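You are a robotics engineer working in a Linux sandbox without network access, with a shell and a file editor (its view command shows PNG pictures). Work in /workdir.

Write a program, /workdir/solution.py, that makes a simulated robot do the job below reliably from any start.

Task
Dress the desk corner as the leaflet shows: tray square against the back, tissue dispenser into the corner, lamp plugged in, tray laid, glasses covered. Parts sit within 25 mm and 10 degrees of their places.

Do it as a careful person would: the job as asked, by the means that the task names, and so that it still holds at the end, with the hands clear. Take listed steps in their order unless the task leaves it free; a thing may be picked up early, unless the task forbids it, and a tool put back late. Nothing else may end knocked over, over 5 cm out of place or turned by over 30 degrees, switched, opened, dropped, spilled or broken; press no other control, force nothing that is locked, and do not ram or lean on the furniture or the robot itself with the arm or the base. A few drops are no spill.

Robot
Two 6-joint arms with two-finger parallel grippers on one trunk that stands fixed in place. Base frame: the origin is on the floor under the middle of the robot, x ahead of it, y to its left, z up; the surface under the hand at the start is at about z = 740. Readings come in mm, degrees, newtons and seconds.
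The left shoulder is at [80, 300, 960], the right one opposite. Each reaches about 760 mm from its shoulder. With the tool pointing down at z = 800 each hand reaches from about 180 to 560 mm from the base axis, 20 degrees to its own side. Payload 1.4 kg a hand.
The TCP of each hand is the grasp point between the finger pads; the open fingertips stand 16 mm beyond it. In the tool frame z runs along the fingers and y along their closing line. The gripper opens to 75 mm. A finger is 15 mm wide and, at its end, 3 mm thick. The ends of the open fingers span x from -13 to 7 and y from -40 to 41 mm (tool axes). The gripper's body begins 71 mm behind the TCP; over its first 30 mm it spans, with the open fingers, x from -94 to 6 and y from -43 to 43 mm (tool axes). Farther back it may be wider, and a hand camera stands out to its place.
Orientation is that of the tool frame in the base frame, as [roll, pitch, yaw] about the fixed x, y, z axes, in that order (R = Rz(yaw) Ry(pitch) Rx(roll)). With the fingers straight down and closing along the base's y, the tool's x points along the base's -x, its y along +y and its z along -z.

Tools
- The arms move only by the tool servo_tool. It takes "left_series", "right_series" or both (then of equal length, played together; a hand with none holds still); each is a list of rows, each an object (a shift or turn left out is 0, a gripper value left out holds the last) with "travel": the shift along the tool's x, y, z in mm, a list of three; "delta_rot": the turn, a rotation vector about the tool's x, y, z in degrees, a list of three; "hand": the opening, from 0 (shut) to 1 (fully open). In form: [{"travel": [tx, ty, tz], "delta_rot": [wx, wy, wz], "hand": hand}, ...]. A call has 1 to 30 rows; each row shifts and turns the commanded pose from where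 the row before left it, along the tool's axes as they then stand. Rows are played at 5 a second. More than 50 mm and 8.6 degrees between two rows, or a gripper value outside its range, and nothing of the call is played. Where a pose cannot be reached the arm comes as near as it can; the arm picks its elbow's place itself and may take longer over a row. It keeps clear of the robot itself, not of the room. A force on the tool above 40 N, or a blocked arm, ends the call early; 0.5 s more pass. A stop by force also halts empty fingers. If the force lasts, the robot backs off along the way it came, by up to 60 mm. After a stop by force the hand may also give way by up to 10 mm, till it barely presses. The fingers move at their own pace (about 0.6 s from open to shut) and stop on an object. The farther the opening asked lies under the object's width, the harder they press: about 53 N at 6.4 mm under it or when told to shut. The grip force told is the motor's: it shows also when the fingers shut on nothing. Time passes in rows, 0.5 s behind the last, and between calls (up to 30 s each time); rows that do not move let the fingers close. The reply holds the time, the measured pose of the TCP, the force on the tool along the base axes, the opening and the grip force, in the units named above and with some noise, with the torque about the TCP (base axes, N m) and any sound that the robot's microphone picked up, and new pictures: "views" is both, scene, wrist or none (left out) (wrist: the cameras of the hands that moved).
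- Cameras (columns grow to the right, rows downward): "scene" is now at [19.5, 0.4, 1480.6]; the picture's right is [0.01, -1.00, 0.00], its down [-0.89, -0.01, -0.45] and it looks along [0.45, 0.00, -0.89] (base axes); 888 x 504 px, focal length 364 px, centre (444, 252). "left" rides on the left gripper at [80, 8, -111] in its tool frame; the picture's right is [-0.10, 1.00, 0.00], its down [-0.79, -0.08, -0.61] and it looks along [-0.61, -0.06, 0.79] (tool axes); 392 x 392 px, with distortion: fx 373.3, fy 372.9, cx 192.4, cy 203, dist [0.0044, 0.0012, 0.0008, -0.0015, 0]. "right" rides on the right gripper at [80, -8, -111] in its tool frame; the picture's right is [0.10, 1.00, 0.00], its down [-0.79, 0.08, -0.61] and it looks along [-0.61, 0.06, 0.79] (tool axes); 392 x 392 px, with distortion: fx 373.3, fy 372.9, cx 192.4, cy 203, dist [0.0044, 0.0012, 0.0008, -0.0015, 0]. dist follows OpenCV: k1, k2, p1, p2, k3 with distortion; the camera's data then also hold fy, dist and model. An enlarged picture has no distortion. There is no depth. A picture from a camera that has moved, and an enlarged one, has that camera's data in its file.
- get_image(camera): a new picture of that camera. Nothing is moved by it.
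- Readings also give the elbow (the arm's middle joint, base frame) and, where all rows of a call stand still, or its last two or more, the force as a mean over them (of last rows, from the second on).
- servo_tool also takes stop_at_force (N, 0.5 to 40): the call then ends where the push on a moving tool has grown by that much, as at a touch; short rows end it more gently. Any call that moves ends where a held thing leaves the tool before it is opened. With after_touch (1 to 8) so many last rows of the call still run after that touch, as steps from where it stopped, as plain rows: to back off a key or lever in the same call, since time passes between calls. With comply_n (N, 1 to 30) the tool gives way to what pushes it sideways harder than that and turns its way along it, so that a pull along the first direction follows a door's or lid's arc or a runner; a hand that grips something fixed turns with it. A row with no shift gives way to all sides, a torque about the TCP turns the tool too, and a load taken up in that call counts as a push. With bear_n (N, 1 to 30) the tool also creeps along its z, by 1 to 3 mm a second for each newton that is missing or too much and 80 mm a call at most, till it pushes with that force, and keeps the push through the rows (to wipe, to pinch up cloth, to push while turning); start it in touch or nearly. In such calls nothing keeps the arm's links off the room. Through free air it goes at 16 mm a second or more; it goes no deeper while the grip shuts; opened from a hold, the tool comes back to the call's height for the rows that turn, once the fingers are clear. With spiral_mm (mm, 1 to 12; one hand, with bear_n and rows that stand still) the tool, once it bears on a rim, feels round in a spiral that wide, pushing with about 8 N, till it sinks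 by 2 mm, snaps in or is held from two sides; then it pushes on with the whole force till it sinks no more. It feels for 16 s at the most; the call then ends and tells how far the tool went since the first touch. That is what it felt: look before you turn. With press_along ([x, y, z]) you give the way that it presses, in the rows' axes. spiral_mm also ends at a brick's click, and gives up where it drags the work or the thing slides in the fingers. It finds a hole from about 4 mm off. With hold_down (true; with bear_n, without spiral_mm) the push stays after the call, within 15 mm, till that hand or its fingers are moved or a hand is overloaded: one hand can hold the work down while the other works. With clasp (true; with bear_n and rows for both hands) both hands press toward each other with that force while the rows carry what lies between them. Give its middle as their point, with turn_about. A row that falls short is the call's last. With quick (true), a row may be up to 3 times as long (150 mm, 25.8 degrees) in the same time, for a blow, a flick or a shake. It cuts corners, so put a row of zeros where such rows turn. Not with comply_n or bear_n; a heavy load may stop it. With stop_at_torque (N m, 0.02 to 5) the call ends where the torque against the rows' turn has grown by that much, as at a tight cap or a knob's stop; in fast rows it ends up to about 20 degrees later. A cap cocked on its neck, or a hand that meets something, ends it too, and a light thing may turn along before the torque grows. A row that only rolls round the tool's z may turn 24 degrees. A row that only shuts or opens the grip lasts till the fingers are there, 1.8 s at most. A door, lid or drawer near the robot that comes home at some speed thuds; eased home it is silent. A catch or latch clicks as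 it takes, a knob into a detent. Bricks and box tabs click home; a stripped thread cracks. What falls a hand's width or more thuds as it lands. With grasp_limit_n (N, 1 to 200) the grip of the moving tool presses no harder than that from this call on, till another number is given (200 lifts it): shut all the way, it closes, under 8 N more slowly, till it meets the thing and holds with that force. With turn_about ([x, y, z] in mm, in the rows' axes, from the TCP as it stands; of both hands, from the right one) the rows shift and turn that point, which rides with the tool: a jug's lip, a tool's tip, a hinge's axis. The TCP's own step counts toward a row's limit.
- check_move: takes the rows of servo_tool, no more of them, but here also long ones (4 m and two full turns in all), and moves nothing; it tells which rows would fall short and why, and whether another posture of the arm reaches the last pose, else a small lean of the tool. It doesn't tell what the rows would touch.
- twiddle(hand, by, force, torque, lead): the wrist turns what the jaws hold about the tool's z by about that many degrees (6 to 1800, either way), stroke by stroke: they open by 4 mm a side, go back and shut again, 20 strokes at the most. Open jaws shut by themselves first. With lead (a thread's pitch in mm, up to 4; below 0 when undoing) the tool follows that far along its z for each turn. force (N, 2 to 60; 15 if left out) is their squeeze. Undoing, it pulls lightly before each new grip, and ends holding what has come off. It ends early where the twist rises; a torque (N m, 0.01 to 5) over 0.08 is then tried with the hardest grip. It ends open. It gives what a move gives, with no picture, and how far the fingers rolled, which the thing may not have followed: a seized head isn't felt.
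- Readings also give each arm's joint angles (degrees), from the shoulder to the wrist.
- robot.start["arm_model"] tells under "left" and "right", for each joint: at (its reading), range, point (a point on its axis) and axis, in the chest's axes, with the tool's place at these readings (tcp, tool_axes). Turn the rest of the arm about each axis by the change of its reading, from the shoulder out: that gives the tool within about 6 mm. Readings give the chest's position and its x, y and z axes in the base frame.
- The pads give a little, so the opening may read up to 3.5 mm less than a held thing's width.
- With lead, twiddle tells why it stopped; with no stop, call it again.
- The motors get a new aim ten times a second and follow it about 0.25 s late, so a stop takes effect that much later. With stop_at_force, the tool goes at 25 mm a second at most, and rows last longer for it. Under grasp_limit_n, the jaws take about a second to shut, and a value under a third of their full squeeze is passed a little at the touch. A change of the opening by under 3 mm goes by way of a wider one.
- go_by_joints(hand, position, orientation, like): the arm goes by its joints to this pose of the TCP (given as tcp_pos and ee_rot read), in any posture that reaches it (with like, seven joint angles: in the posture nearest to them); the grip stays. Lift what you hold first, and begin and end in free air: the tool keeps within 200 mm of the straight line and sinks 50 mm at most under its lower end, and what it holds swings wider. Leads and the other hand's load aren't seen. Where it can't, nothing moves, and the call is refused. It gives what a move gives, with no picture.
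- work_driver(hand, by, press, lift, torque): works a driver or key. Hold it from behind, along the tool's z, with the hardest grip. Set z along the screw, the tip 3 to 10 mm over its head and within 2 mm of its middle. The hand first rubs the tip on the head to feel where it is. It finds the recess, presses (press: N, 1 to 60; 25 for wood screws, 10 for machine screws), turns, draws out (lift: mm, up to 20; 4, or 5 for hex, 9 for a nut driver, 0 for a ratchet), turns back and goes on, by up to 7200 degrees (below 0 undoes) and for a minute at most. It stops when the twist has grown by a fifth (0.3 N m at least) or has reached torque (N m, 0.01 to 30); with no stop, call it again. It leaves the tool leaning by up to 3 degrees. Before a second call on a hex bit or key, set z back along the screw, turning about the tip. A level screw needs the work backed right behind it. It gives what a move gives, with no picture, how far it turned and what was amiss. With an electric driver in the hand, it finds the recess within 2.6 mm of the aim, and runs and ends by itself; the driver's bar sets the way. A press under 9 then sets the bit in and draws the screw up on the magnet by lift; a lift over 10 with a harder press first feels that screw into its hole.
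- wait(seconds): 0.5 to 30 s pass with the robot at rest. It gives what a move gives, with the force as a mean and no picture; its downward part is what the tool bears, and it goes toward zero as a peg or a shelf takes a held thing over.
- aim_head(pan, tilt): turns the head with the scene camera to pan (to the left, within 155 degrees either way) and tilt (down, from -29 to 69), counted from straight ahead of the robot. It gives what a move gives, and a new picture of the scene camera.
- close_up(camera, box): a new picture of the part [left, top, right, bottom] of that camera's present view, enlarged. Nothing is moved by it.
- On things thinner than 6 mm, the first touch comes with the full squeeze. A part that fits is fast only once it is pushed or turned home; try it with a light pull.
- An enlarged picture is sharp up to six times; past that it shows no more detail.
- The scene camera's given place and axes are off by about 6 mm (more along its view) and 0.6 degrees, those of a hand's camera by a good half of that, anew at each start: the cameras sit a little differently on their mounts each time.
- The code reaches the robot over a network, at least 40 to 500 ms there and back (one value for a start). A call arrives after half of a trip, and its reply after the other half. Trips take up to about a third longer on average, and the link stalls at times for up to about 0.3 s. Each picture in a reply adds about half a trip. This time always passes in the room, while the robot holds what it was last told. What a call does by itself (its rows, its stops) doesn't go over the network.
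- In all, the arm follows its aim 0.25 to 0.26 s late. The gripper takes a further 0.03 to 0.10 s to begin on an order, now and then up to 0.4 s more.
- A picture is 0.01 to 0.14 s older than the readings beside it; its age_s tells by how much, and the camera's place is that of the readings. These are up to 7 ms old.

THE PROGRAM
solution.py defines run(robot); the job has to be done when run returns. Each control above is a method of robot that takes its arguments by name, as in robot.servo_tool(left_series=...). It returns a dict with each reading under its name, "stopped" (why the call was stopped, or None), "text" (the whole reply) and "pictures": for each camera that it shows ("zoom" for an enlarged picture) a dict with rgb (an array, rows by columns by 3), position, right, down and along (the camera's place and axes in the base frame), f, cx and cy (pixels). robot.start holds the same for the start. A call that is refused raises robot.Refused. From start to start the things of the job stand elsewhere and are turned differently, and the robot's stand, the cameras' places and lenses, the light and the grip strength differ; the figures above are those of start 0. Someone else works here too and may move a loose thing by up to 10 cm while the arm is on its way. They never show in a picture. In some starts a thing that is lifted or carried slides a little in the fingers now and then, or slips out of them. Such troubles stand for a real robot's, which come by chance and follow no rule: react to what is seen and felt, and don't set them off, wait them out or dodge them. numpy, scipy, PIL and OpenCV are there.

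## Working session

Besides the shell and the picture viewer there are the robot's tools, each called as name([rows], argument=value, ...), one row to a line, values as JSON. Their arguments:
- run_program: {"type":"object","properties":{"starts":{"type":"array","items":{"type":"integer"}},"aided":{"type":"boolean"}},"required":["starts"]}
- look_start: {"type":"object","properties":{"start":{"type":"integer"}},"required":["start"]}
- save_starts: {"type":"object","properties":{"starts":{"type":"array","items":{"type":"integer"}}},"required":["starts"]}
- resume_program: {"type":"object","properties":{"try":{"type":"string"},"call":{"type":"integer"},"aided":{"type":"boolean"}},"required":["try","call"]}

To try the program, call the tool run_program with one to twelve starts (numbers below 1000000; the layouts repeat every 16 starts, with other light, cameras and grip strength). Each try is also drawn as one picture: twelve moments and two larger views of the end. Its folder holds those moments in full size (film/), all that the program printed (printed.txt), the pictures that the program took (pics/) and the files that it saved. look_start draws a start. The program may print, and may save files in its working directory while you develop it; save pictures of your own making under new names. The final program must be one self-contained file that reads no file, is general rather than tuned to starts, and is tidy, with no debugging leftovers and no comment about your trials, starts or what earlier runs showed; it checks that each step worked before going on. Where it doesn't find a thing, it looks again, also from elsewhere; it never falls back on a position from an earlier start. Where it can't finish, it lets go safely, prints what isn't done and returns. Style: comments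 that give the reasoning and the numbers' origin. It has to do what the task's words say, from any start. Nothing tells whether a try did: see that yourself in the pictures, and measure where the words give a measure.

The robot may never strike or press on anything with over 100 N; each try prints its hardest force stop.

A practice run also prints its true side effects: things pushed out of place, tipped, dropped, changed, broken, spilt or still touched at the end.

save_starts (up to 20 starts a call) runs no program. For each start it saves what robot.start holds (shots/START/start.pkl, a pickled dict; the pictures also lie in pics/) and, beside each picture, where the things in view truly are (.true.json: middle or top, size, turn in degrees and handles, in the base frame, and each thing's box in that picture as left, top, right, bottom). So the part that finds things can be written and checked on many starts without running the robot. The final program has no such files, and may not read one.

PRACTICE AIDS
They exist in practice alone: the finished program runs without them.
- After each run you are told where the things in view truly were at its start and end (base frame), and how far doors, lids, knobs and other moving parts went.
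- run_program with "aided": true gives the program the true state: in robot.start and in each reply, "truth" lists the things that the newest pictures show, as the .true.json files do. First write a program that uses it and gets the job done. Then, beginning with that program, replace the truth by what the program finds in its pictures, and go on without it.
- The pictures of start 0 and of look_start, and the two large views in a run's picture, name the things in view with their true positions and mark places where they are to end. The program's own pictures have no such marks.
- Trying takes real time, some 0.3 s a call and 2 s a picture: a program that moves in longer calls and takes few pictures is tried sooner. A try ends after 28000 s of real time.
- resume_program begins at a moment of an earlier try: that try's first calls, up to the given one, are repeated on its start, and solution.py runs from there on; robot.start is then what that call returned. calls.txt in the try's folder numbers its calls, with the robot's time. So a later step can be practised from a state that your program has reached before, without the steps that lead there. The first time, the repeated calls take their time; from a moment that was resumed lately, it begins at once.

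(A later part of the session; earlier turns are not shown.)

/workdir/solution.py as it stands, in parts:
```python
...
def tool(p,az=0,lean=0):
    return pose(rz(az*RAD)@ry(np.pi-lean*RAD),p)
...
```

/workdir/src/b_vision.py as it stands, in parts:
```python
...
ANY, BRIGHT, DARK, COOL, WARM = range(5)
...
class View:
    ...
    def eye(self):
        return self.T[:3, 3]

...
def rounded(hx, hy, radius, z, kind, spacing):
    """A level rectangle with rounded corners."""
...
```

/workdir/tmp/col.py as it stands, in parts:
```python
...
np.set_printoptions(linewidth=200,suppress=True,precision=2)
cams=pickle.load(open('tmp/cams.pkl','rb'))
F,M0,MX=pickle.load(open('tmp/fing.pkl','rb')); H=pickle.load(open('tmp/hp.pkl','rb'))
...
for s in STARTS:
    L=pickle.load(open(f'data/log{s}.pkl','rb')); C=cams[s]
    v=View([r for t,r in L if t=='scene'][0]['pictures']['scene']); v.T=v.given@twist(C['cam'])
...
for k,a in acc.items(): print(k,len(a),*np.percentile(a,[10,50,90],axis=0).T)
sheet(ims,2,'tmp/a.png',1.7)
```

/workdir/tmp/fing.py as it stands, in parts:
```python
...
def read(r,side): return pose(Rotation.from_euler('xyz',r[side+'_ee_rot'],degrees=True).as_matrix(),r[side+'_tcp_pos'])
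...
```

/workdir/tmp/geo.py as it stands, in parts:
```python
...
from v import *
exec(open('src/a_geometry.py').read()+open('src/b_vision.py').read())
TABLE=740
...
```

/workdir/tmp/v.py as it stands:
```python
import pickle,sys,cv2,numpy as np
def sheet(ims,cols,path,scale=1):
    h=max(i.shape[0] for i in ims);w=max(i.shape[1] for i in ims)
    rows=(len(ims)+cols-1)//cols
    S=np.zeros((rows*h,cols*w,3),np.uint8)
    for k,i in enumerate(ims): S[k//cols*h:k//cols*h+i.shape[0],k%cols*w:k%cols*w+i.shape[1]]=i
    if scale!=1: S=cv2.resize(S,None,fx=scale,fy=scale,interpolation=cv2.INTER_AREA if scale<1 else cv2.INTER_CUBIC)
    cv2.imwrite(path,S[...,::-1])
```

run_program(starts=[3], aided=true)

```text
start 3: the program ran to its end; ended at 36 s after 21 calls; force stops 0; side effects: none; picture: runs/011_start3/film.png
truly, at the start (base frame, mm): guest tray middle [391.0, -9.0, 749.0], turned -95.0 degrees; tissue dispenser middle [359.0, 296.0, 769.0], turned -31.0 degrees; mini water bottle middle [421.0, -245.0, 808.0], turned -174.0 degrees; small tumbler middle [377.0, -492.0, 781.0], turned 132.0 degrees; glass cover middle [281.0, -263.0, 748.0], turned 105.0 degrees; mini water bottle middle [504.0, -350.0, 808.0], turned -107.0 degrees; small tumbler middle [384.0, -408.0, 781.0], turned -176.0 degrees; glass cover middle [291.0, -394.0, 748.0], turned -94.0 degrees; television handset middle [419.0, 492.0, 749.0], turned -49.0 degrees; plug-in lamp middle [279.0, 452.0, 771.0], turned -105.0 degrees
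truly, at the end (base frame, mm): guest tray middle [372.0, 4.0, 749.0], turned -89.0 degrees; tissue dispenser middle [359.0, 296.0, 769.0], turned -31.0 degrees; mini water bottle middle [421.0, -245.0, 808.0], turned -174.0 degrees; small tumbler middle [377.0, -492.0, 781.0], turned 132.0 degrees; glass cover middle [281.0, -263.0, 748.0], turned 105.0 degrees; mini water bottle middle [504.0, -350.0, 808.0], turned -107.0 degrees; small tumbler middle [384.0, -408.0, 781.0], turned -176.0 degrees; glass cover middle [291.0, -394.0, 748.0], turned -94.0 degrees; television handset middle [419.0, 492.0, 749.0], turned -49.0 degrees; plug-in lamp middle [279.0, 452.0, 771.0], turned -105.0 degrees
ht joints allow a turn about the tool's z of: [90.0, -160.0]"]
TEXT ["right joints allow a turn about the tool's z of: [90.0, -160.0]"]
TEXT ["right joints allow a turn about the tool's z of: [90.0, -160.0]", "stopped in row 14 (right hand): the force on the tool changed by as much as was asked; the commanded pose now lies on the row's line, as far along as the tool got"]
STOP stopped in row 14 (right hand): the force on the tool changed by as much as was asked; the commanded pose now lies on the row's line, as far along as the tool got
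down [338.1, -163.8, 759.4] [0. 0. 0.] [0. 0. 0.] [-0.7, 1.0, 1.0] 38.0 [([391.0, -9.0, 749.0], -95.0, 0)]
TEXT ["right joints allow a turn about the tool's z of: [90.0, -160.0]"]
up3 [337.6, -164.8, 760.2] [-0.5 -1.  -2.2] [ 0.   0.  -0.1] [0.7, 1.1, -1.2] 38.0 
TEXT ["right joints allow a turn about the tool's z of: [90.0, -160.0]"]
shut [339.5, -158.1, 762.1] [ 1.4  5.7 -0.3] [ 1.9 -0.3  0.1] [1.0, 0.5, -0.4] 12.2 [([393.0, -4.0, 750.0], -95.0, 0)]
TEXT ["right joints allow a turn about the tool's z of: [80.0, -160.0]"]
0 [-40, 0, 0] [310.0, -150.8, 765.4] [11.9 13.   3. ] [ 4.1 -1.7 -2. ] [3.1, -0.2, 0.5] 11.3 [([375.0, 0.0, 751.0], -99.0, 1)]
TEXT ["right hand out of reach, approached as far as the arm can: row 2 (row 2: the arm would meet the robot's body; short by 4.0 mm and 2.0 degrees)", "right joints allow a turn about the tool's z of: [80.0, 0.0]"]
-12 [0, 0, 0] [304.8, -148.8, 765.9] [37.7  0.6  3.5] [ 3.9 -2.1  9.4] [2.6, -0.1, 0.3] 11.3 [([371.0, 1.0, 751.0], -99.0, 1)]
TEXT ["right joints allow a turn about the tool's z of: [100.0, -140.0]"]
12 [0, 0, 0] [337.2, -154.7, 767.7] [39.1  9.1  5.3] [ 4.6 -2.2  8.6] [-2.7, 0.8, 1.3] 11.3 [([373.0, 6.0, 752.0], -89.0, 1)]
['stopped', 'text', 'time_s', 'left_tcp_pos', 'left_ee_rot', 'left_wrist_force', 'left_mean force', 'left_wrist_torque', 'left_grip_width', 'left_grasp_force', 'left_joint angles', 'left_elbow', 'right_tcp_pos', 'right_ee_rot', 'right_wrist_force', 'right_mean force', 'right_wrist_torque', 'right_grip_width', 'right_grasp_force', 'right_joint angles', 'right_elbow', "right joints allow a turn about the tool's z of", 'chest position', 'chest axes', 'head pan, tilt', 'truth', 'pictures']
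TEXT ["right joints allow a turn about the tool's z of: [100.0, -140.0]"]
TEXT ["right joints allow a turn about the tool's z of: [100.0, -140.0]"]
end [323.9, -171.1, 858.6] [25.8 -7.3 -3.8] [ 0.1  0.3 10.7] [-0.2, -0.4, -2.7] 37.3 [([372.0, 4.0, 749.0], -89.0, 0)]
```

```bash
cd /workdir
cp src/a_geometry.py tmp/old_a.py; cp src/b_vision.py tmp/old_b.py; sed -i "s#src/a_geometry.py#tmp/old_a.py#; s#src/b_vision.py#tmp/old_b.py#" tmp/geo.py
cat > src/a_geometry.py <<'E'
"""Dress the desk corner: tray, tissue dispenser, lamp, bottles, remote, tumblers, covers.

The scene camera finds every thing by its colours and fits its outline.  The hand cameras
measure how far each hand truly is from where it is read, and how a thing lies in the fingers.
Grasps and paths are planned against a model of the desk, and each step is checked by a new look.

Lengths are mm, angles radians, poses 4x4 matrices in the base frame.
"""
import math

import cv2
import numpy as np
from scipy.spatial import ConvexHull
from scipy.spatial.transform import Rotation

# ---------------------------------------------------------------------------
# Geometry
# ---------------------------------------------------------------------------
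DEG = math.pi / 180
UP = np.array([0.0, 0.0, 1.0])
FAR = 40.0  # gaps wider than this count alike


class Trouble(Exception):
    """A step did not go as planned; the desk has to be looked at anew."""


def turn(axis, angle):
    """Turn about axis 0, 1 or 2; an array of angles gives an array of poses."""
    c, s = np.cos(angle), np.sin(angle)
    i, j = (axis + 1) % 3, (axis + 2) % 3
    T = np.tile(np.eye(4), np.shape(angle) + (1, 1))
    T[..., i, i], T[..., i, j], T[..., j, i], T[..., j, j] = c, -s, s, c
    return T


def shift(x=0.0, y=0.0, z=0.0):
    p = np.stack(np.broadcast_arrays(x, y, z), -1)
    T = np.tile(np.eye(4), p.shape[:-1] + (1, 1))
    T[..., :3, 3] = p
    return T


def standing(x, y, z, yaw):
    return shift(x, y, z) @ turn(2, yaw)


def twist(v):
    """Pose from three shifts and a rotation vector."""
    T = shift(*v[:3])
    T[:3, :3] = cv2.Rodrigues(np.array(v[3:6], float))[0]
    return T


def twist_of(T):
    return np.r_[T[:3, 3], Rotation.from_matrix(T[:3, :3]).as_rotvec()]


def inv(T):
    return np.linalg.inv(T)


def apply(T, points):
    """Points (n, 3) or one point, carried by one pose or by each of many."""
    points = np.asarray(points, float)
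    origin = T[..., None, :3, 3] if points.ndim > 1 else T[..., :3, 3]
    return points @ np.swapaxes(T[..., :3, :3], -1, -2) + origin


def blend(A, B, t):
    """The pose a fraction t along the straight way from A to B."""
    return A @ twist(t * twist_of(inv(A) @ B))


def yaw_of(T):
    return np.arctan2(T[..., 1, 0], T[..., 0, 0])


def tilt_of(T):
    return math.acos(np.clip(T[2, 2], -1, 1))


def wrap(angle, period=2 * math.pi):
    return (angle + period / 2) % period - period / 2


def norm(v):
    return np.linalg.norm(v, axis=-1)


def unit(v):
    return v / np.maximum(norm(v), 1e-9)[..., None]


def grid(*axes):
    """All combinations of the values, one a row."""
    return np.stack(np.meshgrid(*axes, indexing="ij"), -1).reshape(-1, len(axes)).astype(float)


class Hull:
    """A convex body that blocks the sight, as the half spaces  normal . p <= offset."""

    def __init__(self, normals, offsets):
        self.normals, self.offsets = normals, offsets

    @staticmethod
    def around(points):
        planes = np.unique(ConvexHull(points).equations.round(5), axis=0)
        return Hull(planes[:, :3], -planes[:, 3])

    def at(self, T):
        normals = self.normals @ T[:3, :3].T
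        return Hull(normals, self.offsets + normals @ T[:3, 3])

    def entry(self, eye, rays, grow=0.0):
        """The multiple of each ray at which it enters the body; infinite where it misses."""
        room = self.offsets + grow - self.normals @ eye
        rate = rays @ self.normals.T
        t = room / np.where(np.abs(rate) < 1e-9, 1e-9, rate)
        enter, leave = np.where(rate < 0, t, 0).max(-1), np.where(rate >= 0, t, np.inf).min(-1)
        return np.where(enter < leave, enter, np.inf)


class Solid:
    """A prism over a rectangle with rounded corners; a full radius makes it a cylinder."""

    def __init__(self, hx, hy, z0, z1, radius=0.0, T=np.eye(4)):
        self.shape, self.T, self.back = (hx, hy, z0, z1, radius), T, inv(T)
        corners = apply(T, grid((-hx, hx), (-hy, hy), (z0, z1)))
        self.low, self.high = corners.min(0), corners.max(0)
        a = np.arange(12) * 30 * DEG if radius > 5 else np.arange(4) * 90 * DEG
        c, s = np.cos(a), np.sin(a)
        sides = np.abs(c) * (hx - radius) + np.abs(s) * (hy - radius) + radius
        self.hull = Hull(np.vstack([np.c_[c, s, 0 * a], UP, -UP]), np.r_[sides, z1, -z0]).at(T)

    def at(self, T):
        return Solid(*self.shape, T @ self.T)

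    def distance(self, points):
        """Distance of points from the surface; negative inside."""
        def beyond(a, b):
            return np.hypot(np.maximum(a, 0), np.maximum(b, 0)) + np.minimum(np.maximum(a, b), 0)

        hx, hy, z0, z1, radius = self.shape
        x, y, z = np.moveaxis(apply(self.back, points), -1, 0)
        aside = beyond(np.abs(x) - hx + radius, np.abs(y) - hy + radius) - radius
        return beyond(aside, np.maximum(z0 - z, z - z1))

    def skin(self, spacing):
        """Points round the sides, as balls without a radius."""
        hx, hy, z0, z1, radius = self.shape
        rim = rounded(hx, hy, radius, 0, ANY, spacing)[:, :3]
        points = np.vstack([rim + z * UP for z in np.linspace(z0, z1, int((z1 - z0) / 40) + 2)])
        return np.c_[apply(self.T, points), np.zeros(len(points))]


def box(x0, x1, y0, y1, z0, z1, radius=0.0):
    return Solid((x1 - x0) / 2, (y1 - y0) / 2, z0, z1, radius, shift((x0 + x1) / 2, (y0 + y1) / 2))


def cylinder(radius, z0, z1):
    return Solid(radius, radius, z0, z1, radius)


def gaps(solids, centres, radii):
    """For each set of balls (centres: set, ball, xyz) the least gap to any of the solids."""
    flat = centres.reshape(-1, 3)
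    reach = FAR + np.max(radii)
    best = np.full(len(flat), reach)
    low, high = flat.min(0, initial=np.inf) - reach, flat.max(0, initial=-np.inf) + reach
    for solid in solids:
        if (solid.low < high).all() and (solid.high > low).all():
            near = np.flatnonzero(((flat > solid.low - reach) & (flat < solid.high + reach)).all(1))
            best[near] = np.minimum(best[near], solid.distance(flat[near]))
    return np.minimum((best.reshape(centres.shape[:2]) - radii).min(1), FAR)
E
cat > src/d_kinematics.py <<'E'


# ---------------------------------------------------------------------------
# The arms' kinematics and bulk
# ---------------------------------------------------------------------------
# Joints here: shoulder yaw, shoulder, elbow, wrist pitch, wrist yaw, roll.  Link lengths and
# ranges are those of robot.start["arm_model"], with the zero where the arm points straight up.
SIDES = {"left": 1, "right": -1}
UPPER_ARM, FOREARM, WRIST, TOOL = 264.0, np.array([-60.0, 0, 245]), 73.8, np.array([44.0, 0, 166.5])
ELBOW_STRAIGHT = math.atan2(-FOREARM[0], FOREARM[2])
JOINT_LOW = np.array([-148, -88, 14, -88, -88, -118]) * DEG
JOINT_HIGH = np.array([148, 118, 175, 88, 88, 118]) * DEG
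OPEN = 75.0


def link_frames(side, q):
    """Poses of the arm's foot, of its links and, last, of the tool."""
    q = np.moveaxis(np.asarray(q, float), -1, 0)
    frames = [shift(60, 300 * SIDES[side], 960)]
    for axis, angle, link in zip((2, 1, 1, 1, 0, 2), q,
                                 ((20, 0, 0), (0, 0, UPPER_ARM), FOREARM, (0, 0, WRIST), (0, 0, 0), TOOL)):
        frames.append(frames[-1] @ turn(axis, angle) @ shift(*link))
    return frames


def tool_at(side, q):
    return link_frames(side, q)[-1]


def joints_for(side, T):
    """Joint angles for tool poses, and the least angle left to a limit (below 0: out of reach)."""
    wrist = apply(T, -TOOL) - (60, 300 * SIDES[side], 960)
    yaw = np.arctan2(wrist[..., 1], wrist[..., 0])
    R = turn(2, -yaw) @ T
    pitch = np.arctan2(R[..., 0, 2], R[..., 2, 2]) % (2 * math.pi)
    out = norm(wrist[..., :2]) - 20 - WRIST * np.sin(pitch)
    up = wrist[..., 2] - WRIST * np.cos(pitch)
    fore = norm(FOREARM)
    cosine = (out ** 2 + up ** 2 - UPPER_ARM ** 2 - fore ** 2) / (2 * UPPER_ARM * fore)
    bend = np.arccos(np.clip(cosine, -1, 1))
    shoulder = np.arctan2(out, up) - np.arctan2(fore * np.sin(bend), UPPER_ARM + fore * np.cos(bend))
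    elbow = bend + ELBOW_STRAIGHT
    q = np.stack([yaw, shoulder, elbow, pitch - shoulder - elbow,
                  -np.arcsin(np.clip(R[..., 1, 2], -1, 1)), np.arctan2(R[..., 1, 0], R[..., 1, 1])], -1)
    # The last 16 degrees of the elbow add only 5 mm of reach, less than the readings are off.
    slack = np.minimum(np.minimum(q - JOINT_LOW, JOINT_HIGH - q).min(-1), bend - 16 * DEG)
    return q, np.where(np.abs(cosine) > 1, -1.0, slack)


def hand_pose(x, y, z, heading, lean):
    """Fingers down, then leaned so that they point along the heading; they close level."""
    return standing(x, y, z, heading) @ turn(1, math.pi - lean)


# Balls (x, y, z, radius) in the tool frame.  A finger's y counts from its pad; its wedge shape
# was measured in hand camera pictures, the gripper's body is as the robot's data give it.
FINGER_BALLS = np.array([(3, 1.5, 13, 3), (-3, 1.5, 11, 3), (-10, 1.5, 7, 3), (2, 3, 1, 4), (-14, 2, 0, 3),
                         (2, 4, -12, 4.5), (-12, 3, -12, 4), (-26, 2, -12, 3), (-1, 8, -28, 8), (-20, 5, -28, 6),
                         (-40, 3, -28, 4), (-4, 12, -48, 11), (-28, 9, -48, 10), (-55, 6, -48, 7),
                         (-8, 16, -66, 13), (-40, 12, -68, 11), (-74, 8, -68, 10)])
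BODY_BALLS = np.array([(x, y, -88, 18) for x in (-78, -44, -10) for y in (-27, 0, 27)]
                      + [(-44, 0, z, 35) for z in (-120, -145, -170)]
                      + [(x, 0, -140, 12) for x in (5, 30, 55, 75)])
CAMERA_BALL = np.array([87, 8, -120, 20])


def hand_balls(side, width):
    finger = FINGER_BALLS + (0, width / 2, 0, 0)
    return np.vstack([finger, finger * (1, -1, 1, 1), BODY_BALLS, CAMERA_BALL * (1, SIDES[side], 1, 1)])


def arm_balls(side, q, width):
    """Centres (posture, ball, xyz) and radii of balls that fill the hand, wrist and forearm."""
    frames, hand = link_frames(side, q), hand_balls(side, width)
    wrist = apply(frames[4], [(0, 0, 0), (0, 0, -WRIST / 2)])
    forearm = apply(frames[3], [(0, 0, z) for z in range(0, -250, -50)])
    centres = np.concatenate([apply(frames[6], hand[:, :3]), wrist, forearm], -2)
    return centres, np.r_[hand[:, 3], np.full(7, 42)]
E
cat src/a_geometry.py src/d_kinematics.py > solution.py; cat >> solution.py <<'E'
import re,pickle
def run(robot):
    rng=np.random.default_rng(1); log=[]
    for side,s in SIDES.items():
        H=hand_pose(380,300*s,960,0,0)
        robot.go_by_joints(hand=side,position=H[:3,3].tolist(),orientation=Rotation.from_matrix(H[:3,:3]).as_euler('xyz',degrees=True).tolist())
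        n=0
        while n<110:
            mode=rng.choice(3,p=[.5,.3,.2]); head=rng.uniform(-110,110)*DEG; lean=rng.uniform(-20,60)*DEG
            if mode==0: p=np.array([360,s*rng.uniform(-100,400),rng.uniform(755,880)]); d=np.array([-1,0,0])
            elif mode==1: p=np.array([rng.uniform(120,260),s*620,rng.uniform(755,860)]); d=np.array([0,-s,0])
            else: p=np.array([rng.uniform(130,260),s*rng.uniform(-50,100),1050]); d=np.array([0,0,-1])
            Ts=hand_pose(*(p+d*np.arange(28)[:,None]*8).T,head,lean); q,sl=joints_for(side,Ts)
            c,rad=arm_balls(side,q,75); g=gaps([box(-200,155.6,-410,410,600,890)],c,rad)
            k=np.argmax(g<-15) if (g<-15).any() else 0
            if k<3 or g[0]<35 or sl[:k].min()<3*DEG: continue
            n+=1; rows=[]
            for A,B in zip([H]+list(Ts),Ts):
                v=twist_of(inv(A)@B); rows.append({'travel':v[:3].tolist(),'delta_rot':(v[3:]/DEG).tolist()})
            t=robot.check_move(**{side+'_series':rows})['text']; log.append((side,mode,head,lean,Ts,t))
        P=tool_at(side,np.array([120*s,-10,95,80,0,0])*DEG)
        robot.go_by_joints(hand=side,position=P[:3,3].tolist(),orientation=Rotation.from_matrix(P[:3,:3]).as_euler('xyz',degrees=True).tolist())
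    robot.aim_head(pan=0,tilt=60)
    pickle.dump(log,open('chk.pkl','wb'))
    for l in log[:3]: print(l[-1][:500])
E
```

```text
(no output)
```

run_program(starts=[4])

```text
start 4: the program ran to its end; ended at 46 s after 225 calls; force stops 0; side effects: none; picture: runs/012_start4/film.png
truly, at the start (base frame, mm): guest tray middle [369.0, 161.0, 749.0], turned -88.0 degrees; tissue dispenser middle [274.0, 507.0, 769.0], turned 172.0 degrees; mini water bottle middle [308.0, -186.0, 808.0], turned 62.0 degrees; small tumbler middle [509.0, -61.0, 781.0], turned -14.0 degrees; glass cover middle [241.0, -72.0, 748.0], turned -87.0 degrees; mini water bottle middle [503.0, -201.0, 808.0], turned -132.0 degrees; small tumbler middle [409.0, -125.0, 781.0], turned -47.0 degrees; glass cover middle [209.0, -188.0, 748.0], turned -4.0 degrees; plug-in lamp middle [350.0, 695.0, 771.0], turned -88.0 degrees; leaflet middle [691.0, -192.0, 873.0], turned -93.0 degrees
truly, at the end (base frame, mm): guest tray middle [369.0, 161.0, 749.0], turned -88.0 degrees; tissue dispenser middle [274.0, 507.0, 769.0], turned 172.0 degrees; mini water bottle middle [308.0, -186.0, 808.0], turned 62.0 degrees; small tumbler middle [509.0, -61.0, 781.0], turned -14.0 degrees; glass cover middle [241.0, -72.0, 748.0], turned -87.0 degrees; mini water bottle middle [503.0, -201.0, 808.0], turned -132.0 degrees; small tumbler middle [409.0, -125.0, 781.0], turned -47.0 degrees; glass cover middle [209.0, -188.0, 748.0], turned -4.0 degrees; plug-in lamp middle [350.0, 695.0, 771.0], turned -88.0 degrees
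left hand would fall short: row 18, 19, 20, 21, 22, 23, 24, 25, 26, 27, 28 (row 18: the arm would meet the robot's body; short by 6.0 mm and 0.0 degrees; no clear posture reaches the last pose from here)
left hand would fall short: row 18, 19, 20, 21, 22, 23, 24, 25, 26, 27, 28 (row 18: the arm would meet the robot's body; short by 5.0 mm and 0.0 degrees; no clear posture reaches the last pose from here)
left hand would fall short: row 24, 25, 26, 27, 28 (row 24: the arm would meet the robot's body; short by 11.0 mm and 0.0 degrees; no clear posture reaches the last pose from here)
```

```bash
cd /workdir && cat > tmp/chk.py <<'E'
import pickle,re
exec(open('src/a_geometry.py').read()+open('src/d_kinematics.py').read())
np.set_printoptions(linewidth=200,suppress=True,precision=0)
L=pickle.load(open('runs/012_start4/chk.pkl','rb')); P=box(-200,155.6,-410,410,600,890)
rows=[]
for side,mode,head,lean,Ts,t in L:
    m=re.search(r'\(row (\d+): (.*?); short by ([\d.]+) mm',t)
    if not m: rows.append((mode,-1,0,0,0,0,0,side));continue
    if 'body' not in m[2] or int(m[1])<2: print(t[:150]); continue
    k=int(m[1])-1; d=unit(Ts[1,:3,3]-Ts[0,:3,3]); T=shift(*(-d*float(m[3])))@Ts[k]
    q,_=joints_for(side,T[None]); c,r=arm_balls(side,q,75); g=P.distance(c[0])-r; b=g.argmin()
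    rows.append((mode,b,round(g[b]),float(m[3]),c[0,b].round(),round(head/DEG),round(lean/DEG),side))
import collections
G=collections.defaultdict(list)
for r in rows: G[int(r[0]),int(r[1])].append(r)
for k in sorted(G): print(k,len(G[k]),sorted(r[2] for r in G[k]))
for r in rows:
    if r[2]>22 or r[2]<-3: print(*r)
E
python3 tmp/chk.py | cut -c1-250 | head -70
```

```text
left hand would fall short: row 1, 2, 3, 4, 5, 6, 7, 8, 9, 10, 11, 12, 13, 14, 15, 16, 17, 18, 19, 20, 21, 22, 23, 24, 25, 26, 27, 28 (row 1: the arm 
right hand would fall short: row 1, 2, 3, 4, 5, 6, 7, 8, 9, 10, 11, 12, 13, 14, 15, 16, 17, 18, 19, 20, 21, 22, 23, 24, 25, 26, 27, 28 (row 1: the arm
(0, -1) 1 [0]
(0, 0) 4 [9, 9, 11, 11]
(0, 5) 2 [-2, 3]
(0, 8) 8 [-6, -4, -2, -2, -2, 1, 4, 10]
(0, 11) 14 [-8, -6, -5, -5, -4, -1, 0, 0, 2, 2, 3, 7, 9, 10]
(0, 14) 18 [1, 3, 3, 5, 6, 7, 7, 8, 8, 8, 8, 8, 10, 10, 10, 11, 12, 12]
(0, 16) 2 [-2, 0]
(0, 17) 9 [1, 7, 8, 8, 9, 10, 10, 10, 11]
(0, 20) 1 [1]
(0, 22) 1 [-4]
(0, 25) 8 [-4, -3, 0, 2, 2, 5, 6, 7]
(0, 28) 9 [-9, -8, -4, -3, -2, -1, 0, 7, 9]
(0, 31) 16 [-1, 0, 5, 5, 5, 6, 6, 7, 7, 7, 8, 9, 9, 10, 10, 12]
(0, 33) 3 [2, 19, 20]
(0, 49) 10 [0, 0, 0, 0, 2, 2, 2, 2, 3, 4]
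(0, 50) 61 [-36, -36, -35, -35, -31, -29, -26, -26, -25, -24, -24, -23, -21, -20, -20, -18, -16, -15, -12, -12, -12, -10, -8, -8, -7, -5, -5, -5, -4, -4, -3, -2, 2, 3, 3, 3, 3, 3, 4, 4, 4, 4, 4, 4, 4, 4, 5, 5, 5, 5, 5, 5, 6, 6, 6, 6, 6, 7, 10, 13, 37
(1, -1) 2 [0, 0]
(1, 11) 1 [26]
(1, 14) 1 [20]
(1, 15) 1 [28]
(1, 16) 1 [34]
(1, 17) 2 [26, 26]
(1, 31) 4 [9, 12, 18, 23]
(1, 33) 2 [25, 34]
(1, 40) 2 [16, 19]
(1, 42) 1 [24]
(1, 49) 4 [-1, 14, 18, 19]
(1, 50) 15 [-36, -34, -29, -17, 0, 0, 8, 12, 18, 18, 18, 18, 19, 21, 23]
(2, -1) 2 [0, 0]
(2, 0) 3 [-29, -28, -20]
(2, 17) 5 [-30, -28, -28, -27, -20]
(2, 21) 1 [-10]
(2, 50) 4 [-41, -38, -37, -24]
2 21 -10 11.0 [148. -46. 882.] -101 22 left
0 22 -4 5.0 [157. 290. 885.] -63 31 left
0 50 -4 5.0 [172. 228. 867.] 38 54 left
0 28 -4 5.0 [162. 108. 889.] -87 31 left
1 33 25 9.0 [174. 440. 892.] -31 31 left
0 50 -7 7.0 [169.  28. 870.] -28 18 left
2 17 -28 3.0 [122. -61. 865.] -33 40 left
0 50 -29 3.0 [ 75. 133. 881.] 11 25 left
0 50 -5 8.0 [171.   2. 866.] 13 30 left
0 50 -5 5.0 [142. -84. 905.] 31 -16 left
0 50 -35 11.0 [133. 187. 875.] -39 23 left
2 17 -28 12.0 [ 99. -51. 865.] -73 29 left
0 11 -8 10.0 [158.  10. 889.] 12 26 left
0 50 -16 10.0 [ 159. -122.  775.] 12 54 left
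0 50 -26 9.0 [102. 154. 884.] -38 37 left
0 11 -4 8.0 [162. 148. 887.] 22 20 left
1 50 23 3.0 [ 89. 453. 848.] 63 20 left
1 33 34 12.0 [187. 441. 827.] -32 -3 left
0 50 -24 3.0 [143. 207. 886.] 50 19 left
2 17 -20 10.0 [139.  37. 863.] -24 20 left
0 50 -5 3.0 [ 83.  83. 905.] 22 22 left
2 17 -30 10.0 [109.   7. 863.] -62 20 left
2 50 -24 6.0 [152. 110. 872.] -58 48 left
0 50 -25 4.0 [113. 366. 885.] -6 27 left
0 50 -36 8.0 [ 111. -176.  874.] 38 32 left
0 50 -8 10.0 [152. 148. 902.] -29 -19 left
2 50 -37 4.0 [ 84.  99. 873.] -23 40 left
0 50 -8 8.0 [124. 342. 902.] 31 -1 left
0 50 -12 6.0 [164. 309. 872.] -4 6 left
0 50 -31 6.0 [120. 264. 879.] 28 8 left
1 31 23 9.0 [135. 446. 852.] 6 25 left
0 50 -36 6.0 [ 95. -11. 874.] 17 9 left
1 42 24 9.0 [180. 444. 880.] 103 36 left
0 50 -20 7.0 [114. 346. 890.] 27 30 left
2 17 -27 10.0 [132. -25. 865.] -93 49 left
```

```bash
cd /workdir && sed -i 's/P=box(-200,155.6,-410,410,600,890)/P=box(-200,162,-430,430,600,860)/; s/if r\[2\]>22 or r\[2\]<-3/if r[2]>14 or r[2]<-14/' tmp/chk.py && python3 tmp/chk.py | cut -c1-250 | tail -n +3 | head -50
```

```text
(0, -1) 1 [0]
(0, 0) 9 [-2, 0, 2, 2, 2, 3, 4, 4, 4]
(0, 1) 1 [1]
(0, 3) 6 [0, 1, 2, 2, 2, 3]
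(0, 4) 2 [3, 3]
(0, 5) 4 [1, 2, 2, 4]
(0, 8) 9 [-1, 1, 1, 2, 2, 3, 4, 5, 9]
(0, 10) 1 [8]
(0, 11) 6 [3, 3, 3, 4, 5, 7]
(0, 14) 17 [-1, 0, 0, 1, 1, 1, 2, 3, 3, 3, 4, 4, 5, 5, 6, 6, 6]
(0, 17) 14 [-4, 0, 0, 0, 1, 1, 1, 1, 2, 3, 4, 4, 4, 5]
(0, 19) 1 [2]
(0, 20) 5 [1, 1, 2, 2, 3]
(0, 22) 2 [2, 3]
(0, 25) 10 [0, 1, 1, 2, 3, 3, 3, 4, 6, 52]
(0, 28) 10 [3, 3, 3, 4, 4, 5, 5, 13, 16, 35]
(0, 30) 1 [9]
(0, 31) 15 [-2, -1, -1, 0, 0, 1, 2, 2, 3, 3, 4, 4, 4, 5, 6]
(0, 33) 2 [13, 14]
(0, 40) 1 [4]
(0, 49) 9 [-7, -6, -6, -6, -4, -4, -4, -4, -3]
(0, 50) 41 [-23, -9, -9, -9, -8, -8, -8, -8, -8, -6, -6, -5, -5, -4, -4, -4, -3, -3, -3, -3, -3, -3, -2, -2, -2, -2, -2, -1, -1, -1, -1, -1, -1, -1, -1, 0, 1, 4, 5, 10, 10]
(1, -1) 2 [0, 0]
(1, 8) 1 [22]
(1, 11) 3 [4, 5, 6]
(1, 14) 2 [5, 6]
(1, 15) 1 [8]
(1, 16) 1 [13]
(1, 17) 2 [6, 6]
(1, 25) 2 [2, 2]
(1, 30) 1 [10]
(1, 31) 2 [2, 3]
(1, 32) 1 [14]
(1, 40) 4 [-2, 0, 0, 2]
(1, 49) 2 [-21, -1]
(1, 50) 12 [-6, -4, -2, -2, -2, -2, -2, -2, -2, -1, 1, 3]
(2, -1) 2 [0, 0]
(2, 0) 3 [1, 2, 3]
(2, 17) 6 [0, 0, 1, 2, 2, 2]
(2, 50) 4 [-11, -8, -8, -7]
1 8 22 9.0 [109. 459. 868.] 78 27 left
0 28 16 10.0 [189. 192. 860.] -27 14 left
1 49 -21 7.0 [130. 421. 796.] 38 48 left
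0 28 35 11.0 [202. 256. 882.] -18 18 left
0 50 -23 10.0 [ 159. -122.  775.] 12 54 left
0 25 52 4.0 [ 221. -372.  872.] -25 10 right
```

```bash
cd /workdir
cat > src/b_vision.py <<'E'


# ---------------------------------------------------------------------------
# Pictures
# ---------------------------------------------------------------------------
# Colours are log ratios to the desk's wood, which takes out the light and the colour cast: ranges
# of brightness, warmth (red over blue) and greenness, set about midway between the materials.
BLACK, PALE, YELLOW, BLUE, GLASS, RED, WOOD = range(7)
COLOUR_RANGES = np.array([[(-9, -0.42), (-0.45, -0.12), (-0.2, 0.2)],
                          [(0.22, 9), (-0.40, -0.02), (-0.1, 0.1)],
                          [(0.0, 9), (0.05, 0.45), (0.02, 0.3)],
                          [(-9, 9), (-9, -0.60), (-0.3, 0.3)],
                          [(-0.35, 0.35), (-0.40, -0.12), (-0.04, 0.12)],
                          [(-9, 9), (0.25, 9), (-9, -0.12)],
                          [(-0.6, 0.3), (-0.10, 0.10), (-0.06, 0.06)]], np.float32)
COLOUR_SOFTNESS = np.array([0.1, 0.04, 0.025], np.float32)

# What is expected across an edge, going from outside to inside: weights on
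# (brightness, warmth) whose sum has to rise there.  ANY takes every step.
ANY, BRIGHT, DARK, COOL, WARM = range(5)
STEP_OF = np.array([[0, 0], [1, 0], [-1, 0], [0, -1], [0, 1]], np.float32)


class View:
    """A picture as a pinhole camera at pose T (x right, y down, z ahead)."""

    def __init__(self, picture):
        rgb = np.ascontiguousarray(picture["rgb"])
        # The given centre counts from the picture's edge, not from the first pixel's middle.
        self.f, self.centre = picture["f"], np.array([picture["cx"], picture["cy"]]) - 0.5
        if "dist" in picture:
            K = np.array([[self.f, 0, self.centre[0]], [0, self.f, self.centre[1]], [0, 0, 1]])
            lens = K.copy()
            lens[1, 1] = picture.get("fy", self.f)
            maps = cv2.initUndistortRectifyMap(lens, np.asarray(picture["dist"], float), None, K,
                                               rgb.shape[1::-1], cv2.CV_32FC1)
            rgb = cv2.remap(rgb, *maps, cv2.INTER_LINEAR, borderMode=cv2.BORDER_REPLICATE)
        self.rgb, self.size = rgb, np.array(rgb.shape[1::-1])
        self.T = shift(*picture["position"])
        axes = np.array([picture[k] for k in ("right", "down", "along")]).T
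        self.T[:3, :3] = Rotation.from_matrix(axes).as_matrix()
        self.screens = []  # hulls in the camera's own frame, such as the fingers
        # The offset of 25 grey levels keeps the grain of dark parts from counting as colour.
        smooth = cv2.GaussianBlur(rgb.astype(np.float32), (0, 0), 0.8) + 25
        mix = np.array([[1 / 3, 1 / 3, 1 / 3], [1, 0, -1], [-0.5, 1, -0.5]], np.float32)
        self.shade = cv2.GaussianBlur(cv2.transform(np.log(smooth), mix), (0, 0), 0.7)
        # Edges are sought in the root of the brightness, where the grain is about even.
        self.relief = np.dstack([2 * np.sqrt(smooth.mean(2) / np.median(smooth[::4, ::4])), 2 * self.shade[..., 1]])
        self.wood, self.colour_maps = None, {}

    @property
    def eye(self):
        return self.T[:3, 3]

    def local(self, points):
        return (np.asarray(points, float) - self.eye) @ self.T[:3, :3]

    def project(self, points):
        p = self.local(points)
        return self.centre + self.f * p[..., :2] / np.maximum(p[..., 2:], 1.0)

    def frames(self, points):
        pixels = self.project(points)
        return (pixels > 2).all(-1) & (pixels < self.size - 3).all(-1) & (self.local(points)[..., 2] > 30)

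    def sees(self, points, hulls=()):
        """Which points are in the picture and not behind a hull."""
        seen = self.frames(points)
        for hull in list(hulls) + [screen.at(self.T) for screen in self.screens]:
            seen[seen] = hull.entry(self.eye, points[seen] - self.eye) > 1
        return seen

    def depths(self, hulls):
        """How far ahead the nearest hull lies, at every fourth pixel."""
        width, height = self.size // 4 + 1
        xy = (4 * grid(range(height), range(width))[:, ::-1] - self.centre) / self.f
        rays = np.c_[xy, np.ones(len(xy))] @ self.T[:3, :3].T
        hulls = list(hulls) + [screen.at(self.T) for screen in self.screens]
        nearest = np.min([np.full(len(xy), 1e4)] + [hull.entry(self.eye, rays) for hull in hulls], axis=0)
        return nearest.reshape(height, width).astype(np.float32)

    def colour(self, colour):
        """For each pixel, from -1 to 1, whether it has that colour."""
        if colour not in self.colour_maps:
            low, high = COLOUR_RANGES[colour].T + self.wood
            inside = cv2.split(np.minimum(self.shade - low, high - self.shade) / COLOUR_SOFTNESS)
            self.colour_maps[colour] = np.clip(np.minimum.reduce(inside), -1, 1)
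        return self.colour_maps[colour]


def sample(image, pixels, method=cv2.INTER_LINEAR):
    flat = np.asarray(pixels, np.float32).reshape(-1, 2)
    rows = np.resize(flat, (len(flat) // 4096 + 1, min(len(flat) + 1, 4096), 2))  # remap limits each side
    values = cv2.remap(image, rows, None, method, borderMode=cv2.BORDER_REPLICATE)
    return values.reshape((-1,) + image.shape[2:])[:len(flat)].reshape(pixels.shape[:-1] + image.shape[2:])


def spots(points, colour, weight):
    """Colour samples (place, colour, weight); a negative weight stands for 'not this colour'."""
    points = np.atleast_2d(points)[:, :3]
    return np.c_[points, np.full(len(points), colour), np.full(len(points), weight / len(points))]


def colour_scores(view, samples, poses, depths):
    """For each pose: how well the colour samples match (-1 to 1), and which part of them is in sight."""
    score, visible = np.zeros(len(poses)), np.zeros(len(poses))
    for colour in np.unique(samples[:, 3]).astype(int):
        group = samples[samples[:, 3] == colour]
        points = apply(poses, group[:, :3])
        pixels = view.project(points)
        seen = view.frames(points) & (view.local(points)[..., 2] < sample(depths, pixels / 4, cv2.INTER_NEAREST))
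        score += (sample(view.colour(colour), pixels) * seen) @ group[:, 4]
        visible += seen @ np.abs(group[:, 4])
    total = np.abs(samples[:, 4]).sum()
    return score / total, visible / total


# ---------------------------------------------------------------------------
# Outlines, and fitting them to a picture
# ---------------------------------------------------------------------------
def edges(points, along, inward, kind):
    """Edge samples, one row each: place, direction, the way to the inside, expected step."""
    return np.hstack([points, np.broadcast_to(along, points.shape), np.broadcast_to(inward, points.shape),
                      np.full((len(points), 1), kind)])


def placed(T, E):
    R = T[:3, :3].T
    return np.hstack([apply(T, E[:, :3]), E[:, 3:6] @ R, E[:, 6:9] @ R, E[:, 9:]])


def line(a, b, inward, kind, count):
    a, b = np.asarray(a, float), np.asarray(b, float)
    t = (np.arange(count)[:, None] + 0.5) / count
    return edges(a + t * (b - a), unit(b - a), inward, kind)


def ring(r, z, kind, count=32, start=0.0, span=2 * math.pi, ry=None):
    a = start + (np.arange(count) + 0.5) * span / count
    c, s, zero, ry = np.cos(a), np.sin(a), np.zeros(count), r if ry is None else ry
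    return edges(np.c_[r * c, ry * s, zero + z], unit(np.c_[-r * s, ry * c, zero]), -np.c_[c, s, zero], kind)


def rounded(hx, hy, radius, z, kind, spacing):
    """A level rectangle with rounded corners."""
    parts = []
    for k in range(4):
        a, b = (hx, hy) if k % 2 == 0 else (hy, hx)
        side = line((a, radius - b, z), (a, b - radius, z), (-1, 0, 0), kind, math.ceil(2 * (b - radius) / spacing))
        bend = ring(radius, z, kind, int(1.6 * radius / spacing) + 1, 0, math.pi / 2)
        parts.append(placed(turn(2, k * math.pi / 2), np.vstack([side, placed(shift(a - radius, b - radius), bend)])))
    return np.vstack(parts)


def flanks(r0, z0, r1, z1, eye, kind, count):
    """The two outline edges of an upright cone as the eye sees them."""
    slope = (r1 - r0) / (z1 - z0)
    half = math.acos(np.clip((r0 + slope * (eye[2] - z0)) / max(norm(eye[:2]), 1), -1, 1))
    parts = []
    for a in (math.atan2(eye[1], eye[0]) + half, math.atan2(eye[1], eye[0]) - half):
        c, s = math.cos(a), math.sin(a)
        parts.append(line((r0 * c, r0 * s, z0), (r1 * c, r1 * s, z1), (-c, -s, 0), kind, count))
    return np.vstack(parts)


def arc(r, z, eye, kind, near=True, count=12, span=140 * DEG):
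    """The part of a level circle on the eye's side, or on the far side."""
    return ring(r, z, kind, count, math.atan2(eye[1], eye[0]) - span / 2 + (0 if near else math.pi), span)


def block(low, high, radius, eye, kind, spacing):
    """The outline of a box with rounded edges as the eye sees it."""
    low, high = np.asarray(low, float), np.asarray(high, float)
    parts = [np.zeros((0, 10))]
    for axis, si, sj in grid(range(3), (-1, 1), (-1, 1)).astype(int):
        i, j = (axis + 1) % 3, (axis + 2) % 3
        core, out = np.zeros(3), np.zeros(3)
        core[i] = high[i] - radius if si > 0 else low[i] + radius
        core[j] = high[j] - radius if sj > 0 else low[j] + radius
        di, dj = si * (eye[i] - core[i]) - radius, sj * (eye[j] - core[j]) - radius
        if (di > 0) != (dj > 0):  # one of the two faces is turned to the eye, the other away
            out[i], out[j] = si * abs(dj), sj * abs(di)
            a, b = core + radius * unit(out), core + radius * unit(out)
            a[axis], b[axis] = low[axis] + radius + 1, high[axis] - radius - 1
            parts.append(line(a, b, -unit(out), kind, int((high[axis] - low[axis]) / spacing) + 2))
    return np.vstack(parts)


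def in_picture(view, E):
    """Pixels of edge samples, and their normals there, pointing inward."""
    pixels = view.project(E[:, :3])
    along = unit(view.project(E[:, :3] + E[:, 3:6]) - pixels)
    normal = np.c_[-along[:, 1], along[:, 0]]
    side = ((view.project(E[:, :3] + E[:, 6:9]) - pixels) * normal).sum(1)
    return pixels, normal * np.where(side < 0, -1, 1)[:, None]


def strength(steps, kinds):
    """How strongly steps in (brightness, warmth) speak for edges of these kinds."""
    size = norm(steps)
    return np.where(kinds == ANY, size, np.clip(2 * (steps * STEP_OF[kinds]).sum(-1), 0, size))


def seek_edges(view, pixels, normal, kinds, reach):
    """Offset along each normal of the best step within reach (pixels), and its clarity from 0 to 1."""
    t = np.arange(-math.ceil(reach) - 2, math.ceil(reach) + 3)
    along = np.c_[normal[:, 1], -normal[:, 0]]
    across = pixels[:, None] + t[:, None] * normal[:, None]
    profile = np.mean([sample(view.relief, across + k * along[:, None]) for k in (-3, -1.5, 0, 1.5, 3)], axis=0)
    power = strength(profile[:, 2:] - profile[:, :-2], kinds[:, None])
    before, here, after, t = power[:, :-2], power[:, 1:-1], power[:, 2:], t[2:-2]
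    # Among clear steps the nearest should win rather than the hardest, hence the root.
    merit = np.where((here >= before) & (here > after), np.sqrt(here), 0) * np.exp(-0.7 * (t / reach) ** 2)
    n, k = np.arange(len(pixels)), merit.argmax(1)
    before, here, after = before[n, k], here[n, k], after[n, k]
    offset = t[k] + np.clip(0.5 * (before - after) / np.minimum(before - 2 * here + after, -1e-6), -0.5, 0.5)
    return offset, np.where(merit[n, k] > 0, np.clip((here - 0.02) / 0.06, 0, 1), 0)  # grain alone gives 0.02


class Guess:
    """An uncertain pose: base @ twist(root @ u), where u is expected to be about 1 in size.

    For a body, outline(eye) gives its edges and hulls are what may hide them.  A fit leaves u,
    its covariance, the number of edge samples in sight and the share of them that agreed.
    """

    def __init__(self, base, root, outline=None, hulls=()):
        self.base, self.root = base, np.diag(root) if np.ndim(root) == 1 else root
        self.outline, self.hulls = outline, hulls
        self.u, self.covariance, self.seen, self.share = np.zeros(6), np.eye(6), 0, 0.0

    @property
    def T(self):
        return self.base @ twist(self.root @ self.u)

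    def edges_in(self, view):
        T = self.T
        E = placed(T, self.outline(apply(inv(T), view.eye)))
        return E[view.sees(E[:, :3], self.hulls)]

    def rates(self, points, gradients):
        """How a measure with these gradients at these points changes with u."""
        T = self.T
        along = gradients @ T[:3, :3]
        return np.c_[along, np.cross(apply(inv(T), points), along)] @ self.root


def fit_outlines(view, carrier, mount, bodies, reaches):
    """Adjust the camera's carrier and the bodies till the outlines lie on the picture's edges.

    reaches are the search ranges of the rounds, in pixels.  Returns the samples that agreed.
    """
    guesses = [carrier] + bodies
    for reach in reaches:
        view.T = carrier.T @ mount
        parts = [body.edges_in(view) for body in bodies]
        owner = np.repeat(np.arange(len(bodies)), [len(part) for part in parts])
        E = np.vstack(parts)
        pixels, normal = in_picture(view, E)
        miss, clarity = seek_edges(view, pixels, normal, E[:, 9].astype(int), reach)
        p = view.local(E[:, :3])
        gradients = (np.c_[normal, -(normal * p[:, :2]).sum(1) / p[:, 2]] * view.f / p[:, 2:]) @ view.T[:3, :3].T
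        J = np.hstack([-carrier.rates(E[:, :3], gradients)]
                      + [body.rates(E[:, :3], gradients) * (owner == k)[:, None] for k, body in enumerate(bodies)])
        u = np.concatenate([guess.u for guess in guesses])
        step = np.zeros(len(u))
        for scale in np.maximum(reach * np.array([1, 0.6, 0.4, 0.3]), 0.8):  # ever stricter with stray edges
            weight = clarity / (1 + ((miss - J @ step) / scale) ** 2) ** 2 / max(1.0, reach / 3) ** 2
            covariance = inv(J.T @ (J * weight[:, None]) + np.eye(len(u)))
            step = covariance @ (J.T @ (weight * miss) - u)
        agreed = clarity * (np.abs(miss - J @ step) < 1.5)
        for k, guess in enumerate(guesses):
            own, mine = slice(6 * k, 6 * k + 6), agreed[owner == k - 1] if k else agreed
            guess.u, guess.covariance = u[own] + step[own], covariance[own, own]
            guess.seen, guess.share = len(mine), mine.sum() / max(len(mine), 1)
    view.T = carrier.T @ mount
    return agreed.sum()


def rough_aims(view, E, span, count):
    """The best few turns of the camera, within span about each axis, that bring edges near E."""
    start, found = view.T, []
    offsets = grid(*[np.arange(-view.f * span, view.f * span, 3.0)] * 2)
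    for roll in np.arange(-span, span + 1e-6, 1.5 * DEG):
        view.T = start @ turn(2, roll)
        pixels, normal = in_picture(view, E)
        trial = pixels + offsets[:, None]
        steps = sample(view.relief, trial + 2.5 * normal) - sample(view.relief, trial - 2.5 * normal)
        score = np.minimum(strength(steps, E[:, 9].astype(int)), 0.3).mean(1)
        du, dv = offsets[score.argmax()] / view.f
        found.append((score.max(), view.T @ twist([0, 0, 0, dv, -du, 0])))
    view.T = start
    return [T for _, T in sorted(found, key=lambda item: -item[0])[:count]]
E
cat > tmp/leaf.py <<'E'
import sys,pickle;sys.path.insert(0,'tmp')
from v import *
exec(open('src/a_geometry.py').read()+open('src/b_vision.py').read())
cams=pickle.load(open('tmp/cams.pkl','rb')); ims=[]
for s in (0,4,13,14):
    L=pickle.load(open(f'data/log{s}.pkl','rb')); r=[r for t,r in L if t=='scene'][0]
    t=[t for _,q in L for t in q.get('truth',[]) if t['name']=='leaflet'][0]
    v=View(r['pictures']['scene']); C=v.T@twist(cams[s]['cam'])
    T=standing(*t['centre'][:2],740,(t['yaw']+90)*DEG)@shift(-96.5)@turn(1,-(90-26.8)*DEG)@shift(148.5)
    g=Guess(T,[3,1,3,.003,.05,.003],lambda e:rounded(148.5,210,0,0,BRIGHT,10)); 
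    fit_outlines(v,Guess(C,np.zeros(6)),np.eye(4),[g],[8,5,3,2]); print(s,t['centre'],t['yaw'],twist_of(inv(T)@g.T).round(3),g.share)
    im=v.rgb.copy()
    for u in v.project(g.edges_in(v)[:,:3]): cv2.circle(im,tuple(np.round(u).astype(int)),1,(255,0,0),-1)
    ims.append(im[:230,400:760])
sheet(ims,4,'tmp/a.png',1.3)
# close-ups of the lamp
ims=[[r for t,r in pickle.load(open(f'data/log{s}.pkl','rb')) if t=='lamp'][0]['pictures']['zoom']['rgb'][100:400,280:600] for s in(0,3,7,10,11,14)]
sheet(ims,6,'tmp/b.png')
E
python3 tmp/leaf.py
```

```text
0 [683.0, -339.0, 873.0] -82.0 [ 7.541e+00  9.790e-01 -2.039e+00  2.000e-03  7.500e-02 -2.000e-03] 0.8445946
4 [691.0, -192.0, 873.0] -93.0 [ 7.375e+00  5.320e-01 -3.006e+00  1.000e-03  9.100e-02  1.000e-03] 0.91863304
13 [692.0, -260.0, 873.0] -82.0 [ 7.807e+00  1.214e+00 -2.648e+00  1.000e-03  8.600e-02 -1.000e-03] 0.8809666
14 [669.0, -390.0, 873.0] -88.0 [ 7.649e+00  1.393e+00 -2.780e+00  1.000e-03  7.700e-02 -1.000e-03] 0.83973074
```

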